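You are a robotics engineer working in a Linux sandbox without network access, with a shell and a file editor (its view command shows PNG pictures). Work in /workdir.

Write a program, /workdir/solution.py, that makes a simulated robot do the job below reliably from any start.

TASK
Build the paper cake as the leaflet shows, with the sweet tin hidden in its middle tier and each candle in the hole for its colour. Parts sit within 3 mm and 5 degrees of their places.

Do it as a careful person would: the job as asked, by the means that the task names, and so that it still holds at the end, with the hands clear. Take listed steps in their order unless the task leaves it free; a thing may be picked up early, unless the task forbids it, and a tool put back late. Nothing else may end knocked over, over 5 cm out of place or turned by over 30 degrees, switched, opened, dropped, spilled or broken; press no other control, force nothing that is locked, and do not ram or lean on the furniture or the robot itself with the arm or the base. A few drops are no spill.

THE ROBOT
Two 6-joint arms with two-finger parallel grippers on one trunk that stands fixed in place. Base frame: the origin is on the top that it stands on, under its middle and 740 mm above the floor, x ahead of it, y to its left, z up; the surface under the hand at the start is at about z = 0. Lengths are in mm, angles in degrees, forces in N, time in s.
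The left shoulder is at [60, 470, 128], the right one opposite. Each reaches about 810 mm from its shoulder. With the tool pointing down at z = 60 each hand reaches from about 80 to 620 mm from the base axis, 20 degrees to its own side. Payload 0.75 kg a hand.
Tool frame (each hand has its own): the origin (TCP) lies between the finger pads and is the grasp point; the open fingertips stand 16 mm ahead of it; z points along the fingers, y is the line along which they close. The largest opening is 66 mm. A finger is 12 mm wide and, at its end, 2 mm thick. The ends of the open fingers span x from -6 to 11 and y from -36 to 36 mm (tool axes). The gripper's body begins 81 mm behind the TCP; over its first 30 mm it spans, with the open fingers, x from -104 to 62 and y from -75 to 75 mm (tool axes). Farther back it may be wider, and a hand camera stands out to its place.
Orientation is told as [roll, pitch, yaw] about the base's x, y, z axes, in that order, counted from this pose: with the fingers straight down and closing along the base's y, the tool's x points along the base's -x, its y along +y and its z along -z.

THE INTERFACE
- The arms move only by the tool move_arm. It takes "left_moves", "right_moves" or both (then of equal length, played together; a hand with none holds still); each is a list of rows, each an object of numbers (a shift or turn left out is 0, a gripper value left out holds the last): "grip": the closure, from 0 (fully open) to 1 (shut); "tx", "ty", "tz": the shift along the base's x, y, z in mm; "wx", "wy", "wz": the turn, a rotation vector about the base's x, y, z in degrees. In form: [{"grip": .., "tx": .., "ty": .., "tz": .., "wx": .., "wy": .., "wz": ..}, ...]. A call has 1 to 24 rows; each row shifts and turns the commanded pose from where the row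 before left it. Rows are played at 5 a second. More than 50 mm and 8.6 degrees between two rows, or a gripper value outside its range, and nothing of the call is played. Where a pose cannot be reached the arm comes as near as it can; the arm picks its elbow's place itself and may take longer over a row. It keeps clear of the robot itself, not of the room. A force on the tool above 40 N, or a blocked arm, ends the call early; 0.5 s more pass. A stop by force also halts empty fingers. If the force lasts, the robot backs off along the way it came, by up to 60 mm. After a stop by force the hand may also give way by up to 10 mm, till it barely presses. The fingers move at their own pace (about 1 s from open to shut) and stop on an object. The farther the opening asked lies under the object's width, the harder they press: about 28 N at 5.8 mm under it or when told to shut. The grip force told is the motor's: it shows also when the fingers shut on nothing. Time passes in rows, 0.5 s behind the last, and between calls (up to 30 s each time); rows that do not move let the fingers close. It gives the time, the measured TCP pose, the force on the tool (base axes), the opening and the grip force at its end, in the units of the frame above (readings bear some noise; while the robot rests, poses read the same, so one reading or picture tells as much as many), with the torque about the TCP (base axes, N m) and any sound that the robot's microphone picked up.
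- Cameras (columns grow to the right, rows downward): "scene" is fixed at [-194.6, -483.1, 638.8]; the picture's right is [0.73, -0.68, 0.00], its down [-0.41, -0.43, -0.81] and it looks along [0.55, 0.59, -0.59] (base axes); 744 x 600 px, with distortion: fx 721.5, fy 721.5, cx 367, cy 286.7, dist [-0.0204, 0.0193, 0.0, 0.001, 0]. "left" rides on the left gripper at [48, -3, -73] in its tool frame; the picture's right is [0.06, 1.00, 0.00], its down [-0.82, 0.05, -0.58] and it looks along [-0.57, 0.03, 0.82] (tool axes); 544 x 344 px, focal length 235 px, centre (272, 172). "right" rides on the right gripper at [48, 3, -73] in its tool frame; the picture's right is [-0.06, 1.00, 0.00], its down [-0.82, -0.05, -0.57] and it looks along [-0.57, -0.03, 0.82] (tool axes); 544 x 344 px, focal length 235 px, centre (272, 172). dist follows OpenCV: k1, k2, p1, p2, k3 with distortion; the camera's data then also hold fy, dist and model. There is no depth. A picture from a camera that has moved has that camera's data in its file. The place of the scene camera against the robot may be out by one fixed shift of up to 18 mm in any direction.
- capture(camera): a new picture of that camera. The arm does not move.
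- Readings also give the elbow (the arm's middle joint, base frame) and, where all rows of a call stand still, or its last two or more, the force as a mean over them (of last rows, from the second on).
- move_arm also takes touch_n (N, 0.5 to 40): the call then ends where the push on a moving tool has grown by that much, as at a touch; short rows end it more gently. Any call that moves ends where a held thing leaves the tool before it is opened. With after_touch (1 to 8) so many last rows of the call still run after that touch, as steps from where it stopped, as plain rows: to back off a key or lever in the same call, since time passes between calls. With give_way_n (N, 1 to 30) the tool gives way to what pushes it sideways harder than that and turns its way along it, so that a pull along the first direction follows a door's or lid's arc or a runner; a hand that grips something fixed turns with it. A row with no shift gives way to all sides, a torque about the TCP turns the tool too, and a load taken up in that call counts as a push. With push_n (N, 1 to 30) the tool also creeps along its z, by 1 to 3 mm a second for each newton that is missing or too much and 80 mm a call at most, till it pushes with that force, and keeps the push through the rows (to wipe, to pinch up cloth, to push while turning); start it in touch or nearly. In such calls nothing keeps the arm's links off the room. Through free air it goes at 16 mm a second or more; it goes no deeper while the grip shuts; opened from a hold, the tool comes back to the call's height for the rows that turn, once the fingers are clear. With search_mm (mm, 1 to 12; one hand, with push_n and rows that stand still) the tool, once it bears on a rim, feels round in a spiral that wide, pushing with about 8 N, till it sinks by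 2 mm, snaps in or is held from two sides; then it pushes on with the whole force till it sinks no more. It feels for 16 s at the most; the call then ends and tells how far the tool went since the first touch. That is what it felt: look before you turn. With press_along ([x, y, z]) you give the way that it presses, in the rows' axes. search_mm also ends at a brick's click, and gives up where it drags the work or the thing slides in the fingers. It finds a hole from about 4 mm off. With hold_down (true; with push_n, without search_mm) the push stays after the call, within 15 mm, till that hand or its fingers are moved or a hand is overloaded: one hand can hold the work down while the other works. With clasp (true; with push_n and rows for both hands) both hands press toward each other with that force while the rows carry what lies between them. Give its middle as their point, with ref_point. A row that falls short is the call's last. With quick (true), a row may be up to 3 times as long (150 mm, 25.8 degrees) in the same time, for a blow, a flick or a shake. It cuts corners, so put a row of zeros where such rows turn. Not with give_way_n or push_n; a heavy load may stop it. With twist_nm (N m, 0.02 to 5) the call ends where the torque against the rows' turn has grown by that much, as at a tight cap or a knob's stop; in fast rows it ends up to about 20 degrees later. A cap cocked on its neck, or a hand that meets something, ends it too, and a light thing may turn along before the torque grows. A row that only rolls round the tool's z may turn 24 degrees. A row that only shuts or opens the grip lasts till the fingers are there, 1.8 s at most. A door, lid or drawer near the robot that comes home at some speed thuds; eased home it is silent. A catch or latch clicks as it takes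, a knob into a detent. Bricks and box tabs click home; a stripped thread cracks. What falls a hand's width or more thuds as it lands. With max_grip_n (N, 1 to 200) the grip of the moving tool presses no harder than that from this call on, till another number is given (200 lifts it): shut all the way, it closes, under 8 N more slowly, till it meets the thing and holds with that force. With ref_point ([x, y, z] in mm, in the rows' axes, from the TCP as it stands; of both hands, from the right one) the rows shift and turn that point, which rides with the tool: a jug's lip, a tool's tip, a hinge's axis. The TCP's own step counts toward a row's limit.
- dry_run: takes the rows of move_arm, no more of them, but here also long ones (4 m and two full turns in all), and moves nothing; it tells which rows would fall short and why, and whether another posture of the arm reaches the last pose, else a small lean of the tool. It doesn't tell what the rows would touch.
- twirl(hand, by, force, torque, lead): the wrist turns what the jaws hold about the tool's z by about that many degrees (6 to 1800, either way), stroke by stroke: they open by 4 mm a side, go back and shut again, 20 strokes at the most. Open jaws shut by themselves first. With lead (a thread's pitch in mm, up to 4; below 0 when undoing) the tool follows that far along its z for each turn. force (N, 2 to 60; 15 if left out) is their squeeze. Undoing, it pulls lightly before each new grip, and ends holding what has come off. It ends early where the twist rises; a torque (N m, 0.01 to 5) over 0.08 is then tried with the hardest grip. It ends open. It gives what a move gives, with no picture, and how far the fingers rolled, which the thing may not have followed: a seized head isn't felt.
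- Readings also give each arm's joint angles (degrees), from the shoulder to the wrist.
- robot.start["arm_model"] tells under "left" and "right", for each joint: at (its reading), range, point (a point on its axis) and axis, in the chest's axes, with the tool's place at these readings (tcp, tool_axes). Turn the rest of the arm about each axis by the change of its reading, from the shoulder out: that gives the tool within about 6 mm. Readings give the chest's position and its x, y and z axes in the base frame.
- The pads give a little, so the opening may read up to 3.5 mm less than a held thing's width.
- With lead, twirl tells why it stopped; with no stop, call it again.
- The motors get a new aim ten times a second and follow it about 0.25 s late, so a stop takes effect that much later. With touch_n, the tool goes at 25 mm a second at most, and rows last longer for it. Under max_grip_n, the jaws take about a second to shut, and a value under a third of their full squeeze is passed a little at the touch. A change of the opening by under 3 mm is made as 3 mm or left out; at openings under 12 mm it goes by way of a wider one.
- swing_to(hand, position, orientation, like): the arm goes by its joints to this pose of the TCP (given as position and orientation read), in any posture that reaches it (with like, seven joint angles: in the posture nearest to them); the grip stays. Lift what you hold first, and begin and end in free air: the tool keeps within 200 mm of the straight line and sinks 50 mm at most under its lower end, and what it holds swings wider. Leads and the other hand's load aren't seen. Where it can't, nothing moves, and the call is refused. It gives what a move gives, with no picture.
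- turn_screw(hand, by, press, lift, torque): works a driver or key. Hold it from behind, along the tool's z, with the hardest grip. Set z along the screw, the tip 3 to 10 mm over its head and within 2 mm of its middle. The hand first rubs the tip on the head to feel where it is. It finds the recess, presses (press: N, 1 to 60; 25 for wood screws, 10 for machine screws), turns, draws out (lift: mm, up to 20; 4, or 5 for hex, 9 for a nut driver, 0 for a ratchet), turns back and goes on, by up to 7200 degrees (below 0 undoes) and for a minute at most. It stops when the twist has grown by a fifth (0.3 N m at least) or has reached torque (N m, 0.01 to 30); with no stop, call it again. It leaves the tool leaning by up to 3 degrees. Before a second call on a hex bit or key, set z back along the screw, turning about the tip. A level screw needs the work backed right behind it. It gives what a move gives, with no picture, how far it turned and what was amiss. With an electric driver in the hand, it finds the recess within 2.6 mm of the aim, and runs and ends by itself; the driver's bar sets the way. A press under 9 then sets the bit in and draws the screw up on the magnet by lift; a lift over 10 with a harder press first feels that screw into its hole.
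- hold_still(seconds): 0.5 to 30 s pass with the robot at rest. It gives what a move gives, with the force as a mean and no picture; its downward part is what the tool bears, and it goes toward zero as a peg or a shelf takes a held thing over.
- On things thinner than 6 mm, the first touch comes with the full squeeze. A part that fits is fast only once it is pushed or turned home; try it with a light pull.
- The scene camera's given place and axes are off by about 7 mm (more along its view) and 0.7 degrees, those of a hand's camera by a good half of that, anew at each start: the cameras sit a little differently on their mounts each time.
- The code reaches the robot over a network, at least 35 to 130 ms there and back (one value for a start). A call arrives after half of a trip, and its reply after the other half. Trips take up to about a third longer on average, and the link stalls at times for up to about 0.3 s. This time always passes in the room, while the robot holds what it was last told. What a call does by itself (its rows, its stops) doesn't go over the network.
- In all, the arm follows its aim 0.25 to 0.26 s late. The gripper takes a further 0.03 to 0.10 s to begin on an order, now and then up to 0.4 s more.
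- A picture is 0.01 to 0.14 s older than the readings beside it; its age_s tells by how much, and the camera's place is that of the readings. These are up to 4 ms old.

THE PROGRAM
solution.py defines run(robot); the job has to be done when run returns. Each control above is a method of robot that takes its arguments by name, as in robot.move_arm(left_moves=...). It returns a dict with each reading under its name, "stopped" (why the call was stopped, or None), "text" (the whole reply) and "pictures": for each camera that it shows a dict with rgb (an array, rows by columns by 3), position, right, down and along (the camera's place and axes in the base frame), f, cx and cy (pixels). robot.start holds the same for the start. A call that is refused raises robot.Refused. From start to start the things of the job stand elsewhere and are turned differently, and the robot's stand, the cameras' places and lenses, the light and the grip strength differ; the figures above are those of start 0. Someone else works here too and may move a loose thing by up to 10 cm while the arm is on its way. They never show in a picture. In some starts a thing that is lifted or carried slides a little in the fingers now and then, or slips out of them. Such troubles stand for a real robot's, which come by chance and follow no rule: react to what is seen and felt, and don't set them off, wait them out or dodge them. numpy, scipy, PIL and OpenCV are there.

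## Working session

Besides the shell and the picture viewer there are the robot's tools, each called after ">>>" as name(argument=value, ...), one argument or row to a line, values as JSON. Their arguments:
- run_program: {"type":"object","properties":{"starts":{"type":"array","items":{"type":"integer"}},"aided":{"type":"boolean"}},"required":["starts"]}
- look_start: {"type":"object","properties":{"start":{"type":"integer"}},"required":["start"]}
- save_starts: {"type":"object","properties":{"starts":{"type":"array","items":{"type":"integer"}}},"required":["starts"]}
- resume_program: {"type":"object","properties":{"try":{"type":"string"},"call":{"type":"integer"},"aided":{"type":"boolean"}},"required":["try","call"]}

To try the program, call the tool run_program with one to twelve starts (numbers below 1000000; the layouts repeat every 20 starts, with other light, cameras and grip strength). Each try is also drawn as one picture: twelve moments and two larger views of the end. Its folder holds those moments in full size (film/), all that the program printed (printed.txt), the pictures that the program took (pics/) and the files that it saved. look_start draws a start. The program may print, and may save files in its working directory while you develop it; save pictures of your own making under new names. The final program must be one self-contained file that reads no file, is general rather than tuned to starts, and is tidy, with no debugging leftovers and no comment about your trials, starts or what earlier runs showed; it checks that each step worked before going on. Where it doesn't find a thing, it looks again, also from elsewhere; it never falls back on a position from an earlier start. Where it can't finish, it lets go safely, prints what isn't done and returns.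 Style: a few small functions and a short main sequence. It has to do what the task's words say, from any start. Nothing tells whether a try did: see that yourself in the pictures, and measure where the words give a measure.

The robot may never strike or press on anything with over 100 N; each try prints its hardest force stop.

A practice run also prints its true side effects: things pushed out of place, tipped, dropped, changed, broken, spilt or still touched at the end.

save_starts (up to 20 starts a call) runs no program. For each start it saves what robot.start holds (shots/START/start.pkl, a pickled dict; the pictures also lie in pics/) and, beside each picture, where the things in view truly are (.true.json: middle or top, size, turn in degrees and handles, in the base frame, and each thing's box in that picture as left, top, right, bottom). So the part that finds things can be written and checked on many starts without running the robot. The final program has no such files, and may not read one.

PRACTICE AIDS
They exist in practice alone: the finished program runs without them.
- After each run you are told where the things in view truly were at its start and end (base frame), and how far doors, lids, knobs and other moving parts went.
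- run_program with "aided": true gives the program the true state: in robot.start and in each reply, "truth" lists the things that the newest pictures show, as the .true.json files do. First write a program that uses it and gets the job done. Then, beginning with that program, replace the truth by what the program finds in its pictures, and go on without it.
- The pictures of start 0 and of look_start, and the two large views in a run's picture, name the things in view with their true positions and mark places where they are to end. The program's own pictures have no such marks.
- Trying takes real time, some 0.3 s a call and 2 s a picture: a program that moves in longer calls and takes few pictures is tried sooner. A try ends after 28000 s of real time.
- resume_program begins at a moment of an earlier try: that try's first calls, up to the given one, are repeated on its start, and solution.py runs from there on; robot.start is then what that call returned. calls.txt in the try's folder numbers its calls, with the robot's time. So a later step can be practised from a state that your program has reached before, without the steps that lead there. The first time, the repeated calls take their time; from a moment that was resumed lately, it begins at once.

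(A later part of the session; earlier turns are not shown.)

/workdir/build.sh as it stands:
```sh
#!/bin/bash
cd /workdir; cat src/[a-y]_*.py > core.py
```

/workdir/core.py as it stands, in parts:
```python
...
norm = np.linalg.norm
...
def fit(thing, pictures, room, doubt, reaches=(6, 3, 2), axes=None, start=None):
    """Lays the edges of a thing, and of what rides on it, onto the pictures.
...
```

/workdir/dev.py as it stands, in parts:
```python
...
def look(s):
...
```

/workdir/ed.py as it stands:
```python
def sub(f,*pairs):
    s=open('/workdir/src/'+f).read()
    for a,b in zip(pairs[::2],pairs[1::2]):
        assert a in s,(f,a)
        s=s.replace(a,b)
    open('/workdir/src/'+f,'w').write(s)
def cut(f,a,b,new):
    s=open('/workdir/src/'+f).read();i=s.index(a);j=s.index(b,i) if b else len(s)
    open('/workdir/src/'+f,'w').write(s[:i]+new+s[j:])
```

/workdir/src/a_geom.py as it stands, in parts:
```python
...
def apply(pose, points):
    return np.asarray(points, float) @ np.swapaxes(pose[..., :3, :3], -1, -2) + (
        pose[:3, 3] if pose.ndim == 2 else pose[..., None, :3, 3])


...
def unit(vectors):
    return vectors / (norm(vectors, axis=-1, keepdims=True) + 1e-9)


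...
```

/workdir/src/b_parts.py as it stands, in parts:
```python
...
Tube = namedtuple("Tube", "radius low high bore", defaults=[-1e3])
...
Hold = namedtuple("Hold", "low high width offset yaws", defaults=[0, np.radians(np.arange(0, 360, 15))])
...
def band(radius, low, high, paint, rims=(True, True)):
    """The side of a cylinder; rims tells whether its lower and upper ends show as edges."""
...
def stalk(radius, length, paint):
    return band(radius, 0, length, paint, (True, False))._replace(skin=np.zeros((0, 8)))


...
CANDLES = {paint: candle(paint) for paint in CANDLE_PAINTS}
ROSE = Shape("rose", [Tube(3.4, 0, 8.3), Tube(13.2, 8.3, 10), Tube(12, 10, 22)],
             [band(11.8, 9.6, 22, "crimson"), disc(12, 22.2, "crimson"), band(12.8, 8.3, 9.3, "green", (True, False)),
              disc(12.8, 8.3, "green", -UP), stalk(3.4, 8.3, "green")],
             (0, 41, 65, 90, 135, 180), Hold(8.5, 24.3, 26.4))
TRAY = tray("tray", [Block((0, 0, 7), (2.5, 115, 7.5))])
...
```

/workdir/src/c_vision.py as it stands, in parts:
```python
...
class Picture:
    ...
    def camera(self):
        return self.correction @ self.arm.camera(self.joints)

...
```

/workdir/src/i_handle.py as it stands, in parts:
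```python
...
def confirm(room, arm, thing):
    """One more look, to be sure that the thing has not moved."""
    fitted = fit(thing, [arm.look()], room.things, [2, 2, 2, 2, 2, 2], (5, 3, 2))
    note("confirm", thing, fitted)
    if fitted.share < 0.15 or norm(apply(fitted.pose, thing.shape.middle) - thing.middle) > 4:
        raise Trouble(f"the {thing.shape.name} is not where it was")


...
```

View /workdir/v/m.png

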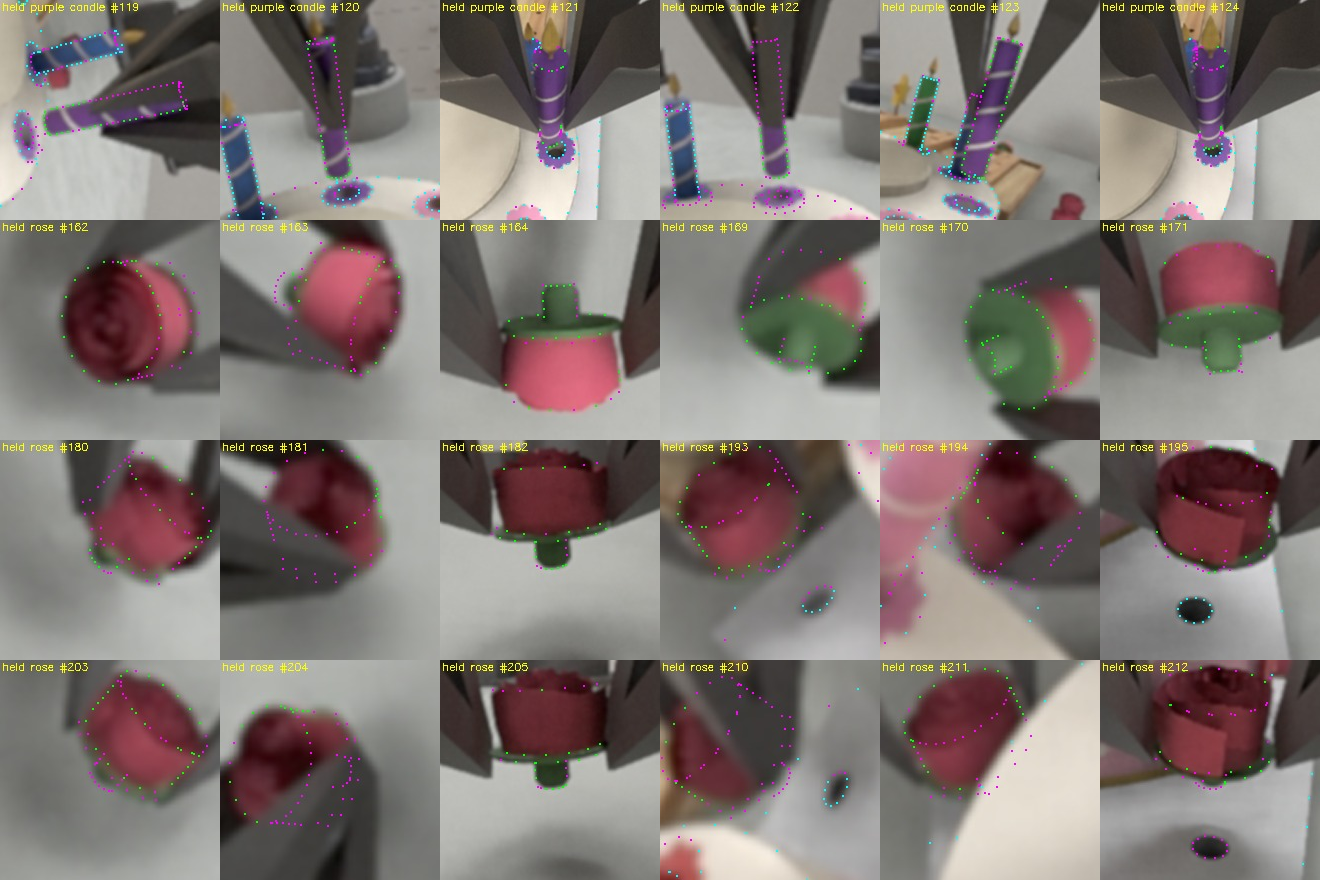

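```bash
cd /workdir; export OMP_NUM_THREADS=1 OPENBLAS_NUM_THREADS=1; cat > e1.py <<'E'
from ed import *
sub('b_parts.py','5.6','5.7','band(11.8, 9.6, 22, "crimson")','band(11.8, 10, 22, "crimson")','stalk(3.4, 8.3, "green")','stalk(3.7, 8.3, "green")','Tube(3.4, 0, 8.3)','Tube(3.7, 0, 8.3)','Hold(8.5, 24.3, 26.4)','Hold(8.5, 24.3, 26)')
sub('i_handle.py','''    fitted = fit(thing, [arm.look()], room.things, [2, 2, 2, 2, 2, 2], (5, 3, 2))
''','''    picture = arm.look()
    fitted = fit(thing, [picture], room.things, [2, 2, 2, 2, 2, 2], (5, 3, 2))
    across = np.cross(apply(fitted.pose, thing.shape.middle) - thing.middle, unit(thing.middle - picture.camera[:3, 3]))
''','norm(apply(fitted.pose, thing.shape.middle) - thing.middle) > 4','norm(across) > 3')
E
python3 e1.py; ./build.sh; echo '{}' > mode.json
```

```text
(no output)
```

>>> run_program(
  starts=[0,1,2,3],
  aided=true,
)

```text
start 0: the program ran to its end; ended at 3595 s after 1542 calls; force stops 0; side effects: none; picture: runs/021_start0/film.png
truly, at the start (base frame, mm): paper cake base middle [400.0, 44.0, 34.0], turned -95.0 degrees; middle tier drum middle [430.0, 247.0, 29.0], turned -95.0 degrees; sweet tin middle [418.0, 389.0, 17.0], turned 56.0 degrees; tier lid middle [296.0, 258.0, 20.0], turned -95.0 degrees; top tier middle [307.0, 374.0, 27.0], turned -95.0 degrees; star topper middle [445.0, -308.0, 45.0], turned -91.0 degrees; red paper candle middle [447.0, -200.0, 46.0], turned -91.0 degrees; orange paper candle middle [361.0, -252.0, 46.0], turned -91.0 degrees; yellow paper candle middle [363.0, -144.0, 46.0], turned -91.0 degrees; green paper candle middle [446.0, -254.0, 46.0], turned -91.0 degrees; blue paper candle middle [360.0, -306.0, 46.0], turned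 -91.0 degrees; purple paper candle middle [448.0, -146.0, 46.0], turned -91.0 degrees; pink paper candle middle [362.0, -198.0, 46.0], turned -91.0 degrees; paper rose middle [189.0, -86.0, 12.0], turned -24.0 degrees; paper rose middle [251.0, -151.0, 21.0], turned -65.0 degrees; paper rose middle [332.0, -314.0, 20.0], turned -19.0 degrees
truly, at the end (base frame, mm): paper cake base middle [386.0, 41.0, 34.0], turned -97.0 degrees; middle tier drum middle [386.0, 41.0, 81.0], turned -70.0 degrees; tier lid middle [386.0, 42.0, 107.0], turned -158.0 degrees; top tier middle [387.0, 42.0, 124.0], turned 106.0 degrees; star topper middle [387.0, 43.0, 163.0], turned -98.0 degrees; red paper candle middle [360.0, 102.0, 83.0], turned -168.0 degrees; orange paper candle middle [405.0, 104.0, 83.0], turned 117.0 degrees; yellow paper candle middle [441.0, 77.0, 83.0], turned -167.0 degrees; green paper candle middle [451.0, 33.0, 83.0], turned -109.0 degrees; blue paper candle middle [431.0, -7.0, 83.0], turned 166.0 degrees; purple paper candle middle [390.0, -24.0, 83.0], turned -31.0 degrees; pink paper candle middle [347.0, -11.0, 83.0], turned 67.0 degrees; paper rose middle [297.0, -28.0, 17.0], turned 141.0 degrees; paper rose middle [316.0, 130.0, 17.0], turned -129.0 degrees; paper rose middle [455.0, -48.0, 17.0], turned -142.0 degrees; tier tray middle [366.0, 304.0, 8.0], turned -95.0 degrees
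the fingers cannot get down to the yellow candle
the purple candle has turned in the hand
the cake base had moved

start 1: the program ran to its end; ended at 2704 s after 1157 calls; force stops 1, the hardest at 47 N; side effects: cake rose c is still touched; picture: runs/021_start1/film.png
truly, at the start (base frame, mm): paper cake base middle [356.0, 44.0, 34.0], turned -112.0 degrees; middle tier drum middle [433.0, 253.0, 29.0], turned -90.0 degrees; sweet tin middle [466.0, 389.0, 17.0], turned 158.0 degrees; tier lid middle [299.0, 253.0, 20.0], turned -90.0 degrees; top tier middle [300.0, 370.0, 27.0], turned -90.0 degrees; star topper middle [452.0, -307.0, 45.0], turned -92.0 degrees; red paper candle middle [456.0, -199.0, 46.0], turned -92.0 degrees; orange paper candle middle [369.0, -250.0, 46.0], turned -92.0 degrees; yellow paper candle middle [372.0, -142.0, 46.0], turned -92.0 degrees; green paper candle middle [454.0, -253.0, 46.0], turned -92.0 degrees; blue paper candle middle [367.0, -304.0, 46.0], turned -92.0 degrees; purple paper candle middle [457.0, -145.0, 46.0], turned -92.0 degrees; pink paper candle middle [371.0, -196.0, 46.0], turned -92.0 degrees; paper rose middle [195.0, -80.0, 12.0], turned -84.0 degrees; paper rose middle [286.0, -193.0, 23.0], turned -92.0 degrees; paper rose middle [211.0, -170.0, 12.0], turned -176.0 degrees
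truly, at the end (base frame, mm): paper cake base middle [355.0, 41.0, 34.0], turned -112.0 degrees; middle tier drum middle [355.0, 41.0, 81.0], turned 19.0 degrees; tier lid middle [354.0, 40.0, 107.0], turned -41.0 degrees; top tier middle [354.0, 40.0, 124.0], turned -54.0 degrees; star topper middle [354.0, 41.0, 163.0], turned -111.0 degrees; red paper candle middle [346.0, 106.0, 83.0], turned -176.0 degrees; orange paper candle middle [390.0, 97.0, 83.0], turned 132.0 degrees; yellow paper candle middle [417.0, 62.0, 83.0], turned 179.0 degrees; green paper candle middle [416.0, 17.0, 83.0], turned -81.0 degrees; blue paper candle middle [386.0, -17.0, 83.0], turned 170.0 degrees; purple paper candle middle [342.0, -23.0, 83.0], turned -125.0 degrees; pink paper candle middle [303.0, 0.0, 83.0], turned -112.0 degrees; paper rose middle [195.0, -80.0, 12.0], turned -84.0 degrees; paper rose middle [459.0, 86.0, 17.0], turned -101.0 degrees; paper rose middle [256.0, 6.0, 52.0], turned 86.0 degrees; paper rose middle [310.0, 146.0, 17.0], turned 62.0 degrees
the right arm stopped: stopped in row 9 (right hand): the force on the tool passed its limit at 47 N (the readings are from after the stop); the commanded pose is now the measured one
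no way to bring the rose to its place
no way to bring the rose to its place
no way to bring the rose to its place
no way to bring the rose to its place
no way to bring the rose to its place
no way to bring the rose to its place
no way to bring the rose to its place
Not done: the rose is not in its place

start 2: the program ran to its end; ended at 3366 s after 1439 calls; force stops 0; side effects: none; picture: runs/021_start2/film.png
truly, at the start (base frame, mm): paper cake base middle [388.0, 43.0, 34.0], turned -106.0 degrees; middle tier drum middle [427.0, 267.0, 29.0], turned 98.0 degrees; sweet tin middle [422.0, 376.0, 17.0], turned 83.0 degrees; tier lid middle [286.0, 270.0, 20.0], turned -88.0 degrees; top tier middle [301.0, 398.0, 27.0], turned -50.0 degrees; star topper middle [461.0, -307.0, 45.0], turned -87.0 degrees; red paper candle middle [455.0, -199.0, 46.0], turned -87.0 degrees; orange paper candle middle [373.0, -258.0, 46.0], turned -87.0 degrees; yellow paper candle middle [367.0, -150.0, 46.0], turned -87.0 degrees; green paper candle middle [458.0, -253.0, 46.0], turned -87.0 degrees; blue paper candle middle [376.0, -312.0, 46.0], turned -87.0 degrees; purple paper candle middle [452.0, -145.0, 46.0], turned -87.0 degrees; pink paper candle middle [370.0, -204.0, 46.0], turned -87.0 degrees; paper rose middle [249.0, -110.0, 11.0], turned 81.0 degrees; paper rose middle [206.0, -98.0, 12.0], turned -178.0 degrees; paper rose middle [265.0, -325.0, 21.0], turned -144.0 degrees
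truly, at the end (base frame, mm): paper cake base middle [376.0, 30.0, 34.0], turned -108.0 degrees; middle tier drum middle [376.0, 30.0, 81.0], turned 54.0 degrees; tier lid middle [376.0, 30.0, 107.0], turned 124.0 degrees; top tier middle [375.0, 31.0, 124.0], turned -66.0 degrees; star topper middle [375.0, 31.0, 163.0], turned 72.0 degrees; red paper candle middle [362.0, 95.0, 83.0], turned -62.0 degrees; orange paper candle middle [407.0, 88.0, 83.0], turned 6.0 degrees; yellow paper candle middle [437.0, 55.0, 83.0], turned -179.0 degrees; green paper candle middle [438.0, 10.0, 83.0], turned -104.0 degrees; blue paper candle middle [411.0, -26.0, 83.0], turned 143.0 degrees; purple paper candle middle [367.0, -35.0, 83.0], turned 42.0 degrees; pink paper candle middle [327.0, -14.0, 83.0], turned -62.0 degrees; paper rose middle [476.0, 81.0, 17.0], turned -128.0 degrees; paper rose middle [325.0, 131.0, 17.0], turned -172.0 degrees; paper rose middle [275.0, -21.0, 17.0], turned -140.0 degrees; tier tray middle [350.0, 324.0, 8.0], turned -88.0 degrees
/workdir/core.py:1275: RuntimeWarning: invalid value encountered in arcsin
  yaw = np.degrees(np.arcsin(abs(off[1, 0]))) * (thing.shape is STAR)
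the cake base had moved

start 3: the program ran to its end; ended at 3235 s after 1374 calls; force stops 0; side effects: none; picture: runs/021_start3/film.png
truly, at the start (base frame, mm): paper cake base middle [347.0, 33.0, 34.0], turned -84.0 degrees; middle tier drum middle [430.0, 264.0, 29.0], turned -93.0 degrees; sweet tin middle [431.0, 374.0, 17.0], turned -169.0 degrees; tier lid middle [297.0, 271.0, 20.0], turned -93.0 degrees; top tier middle [304.0, 388.0, 27.0], turned -93.0 degrees; star topper middle [454.0, -316.0, 45.0], turned -97.0 degrees; red paper candle middle [467.0, -209.0, 46.0], turned -97.0 degrees; orange paper candle middle [376.0, -253.0, 46.0], turned -97.0 degrees; yellow paper candle middle [389.0, -145.0, 46.0], turned -97.0 degrees; green paper candle middle [460.0, -263.0, 46.0], turned -97.0 degrees; blue paper candle middle [370.0, -306.0, 46.0], turned -97.0 degrees; pink paper candle middle [382.0, -199.0, 46.0], turned -97.0 degrees; paper rose middle [279.0, -118.0, 20.0], turned -25.0 degrees; paper rose middle [199.0, -91.0, 12.0], turned 170.0 degrees; paper rose middle [269.0, -345.0, 12.0], turned -171.0 degrees; paper rose middle [231.0, -194.0, 13.0], turned -96.0 degrees
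truly, at the end (base frame, mm): paper cake base middle [340.0, 21.0, 34.0], turned -84.0 degrees; middle tier drum middle [339.0, 21.0, 81.0], turned -121.0 degrees; tier lid middle [339.0, 21.0, 107.0], turned 7.0 degrees; top tier middle [339.0, 21.0, 124.0], turned -140.0 degrees; star topper middle [339.0, 21.0, 163.0], turned 96.0 degrees; red paper candle middle [301.0, 74.0, 83.0], turned -40.0 degrees; orange paper candle middle [344.0, 86.0, 83.0], turned 147.0 degrees; yellow paper candle middle [386.0, 68.0, 83.0], turned 169.0 degrees; green paper candle middle [405.0, 28.0, 83.0], turned 87.0 degrees; blue paper candle middle [394.0, -16.0, 83.0], turned 116.0 degrees; purple paper candle middle [358.0, -42.0, 83.0], turned -106.0 degrees; pink paper candle middle [313.0, -40.0, 83.0], turned 3.0 degrees; paper rose middle [252.0, 93.0, 17.0], turned 67.0 degrees; paper rose middle [427.0, -51.0, 17.0], turned -144.0 degrees; paper rose middle [269.0, -66.0, 17.0], turned -171.0 degrees; paper rose middle [412.0, 109.0, 17.0], turned -26.0 degrees
the cake base had moved
```

```bash
cd /workdir; cat > sm.sh <<'E'
#!/bin/bash
# sm.sh RUNNO : summary
for d in runs/$1_start*; do echo "== ${d#runs/} $(grep cpu $d/notes.txt | cut -d' ' -f3-) hops $(grep -c home $d/notes.txt) tries $(grep home $d/notes.txt | awk '$NF>0{printf "%s:%s ",$4,$NF}')"
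grep VERDICT $d/notes.txt | cut -d' ' -f4- | tr ' ' '\n' | awk -F'[:/]' '{n++; if($2>1.9||$3>2||$1=="star")printf "%s ",$0} END{print "n="n}'
grep TROUBLE $d/notes.txt | sed 's/ #[0-9]*//; s/TROUBLE //' | cut -c1-80 | uniq -f1 -c | sed 's/^ *//' | head -${2:-12}; done
E
chmod +x sm.sh; ./sm.sh 021; grep -E "\] cake " runs/021_start2/notes.txt | sed 's/.*tip//' | tr -d '\n' | sed 's/  */ /g'
```

```text
== 021_start0 cpu 84.5 hops 21 tries drum:3 red:6 green:3 blue:6 pink:1 rose:1 rose:3 
star:2.2/0/y-1 n=15
1 [688] the fingers cannot get down to the yellow candle
1 [1058] the purple candle has turned in the hand
1 [1113] the cake base had moved
== 021_start1 cpu 71.3 hops 17 tries pink:1 rose:1 
star:1.0/0/y1 rose:95.0/0 rose:37.5/4 n=15
1 [1153] the right arm stopped: stopped in row 9 (right hand): the force on the to
7 [1154] no way to bring the rose to its place
1 [1154] Not done: the rose is not in its place
== 021_start2 cpu 76.4 hops 20 tries yellow:3 blue:6 pink:7 rose:2 rose:3 
star:1.4/0/y0 n=15
1 [1193] the cake base had moved
== 021_start3 cpu 75.4 hops 20 tries top:1 green:4 pink:7 rose:1 rose:5 
star:1.0/0/y0 n=15
1 [1174] the cake base had moved
[-0.05 -0.45 -0. ][0.52 0.15 0. ][-0.36 -0.17 -0. ][-0.07 -0.8 -0. ][ 0.02 0.45 -0. ][-0.14 -0.39 -0. ][ 0.25 -0.4 0. ][ 0.59 -0.37 0. ][-0.76 0.59 -0. ][ 0.01 0.49 -0. ][-0.11 -0.03 0. ][-2.64 -3.05 0.01][-3.48 -3.22 0. ][ 0.19 -0.1 0. ][ 0.47 -0.01 0. ][-1.2 -1.54 -0. ][-1.77 -3.16 -0. ][1.07 1.48 0. ][ 3.39 -0.64 0.01][-0.29 -0.21 0. ][ 0.37 -0.51 -0. ][-0.69 0.35 -0. ][-2.29 -2.69 0. ][-0.31 0.06 0. ]
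```

```bash
cd /workdir && ls && wc -l src/*.py core.py
```

```text
__pycache__
build.sh
core.py
dev.py
e1.py
ed.py
exp.py
fake.py
kin.py
meas.py
mode.json
mont.py
nt.sh
old
ov.py
pics
runs
shots
show.py
sm.sh
solution.py
src
start0
t10.py
t11.py
t12.py
t13.py
t14.py
t15.py
t16.py
t17.py
t18.py
t3.py
t4.py
t5.py
t6.py
t7.py
t8.py
t9.py
v
   115 src/a_geom.py
   210 src/b_parts.py
   239 src/c_vision.py
   185 src/d_arm.py
   121 src/e_room.py
    96 src/f_calib.py
    85 src/g_survey.py
   111 src/h_plan.py
   141 src/i_handle.py
    34 src/y_main.py
  1337 core.py
  2674 total
```

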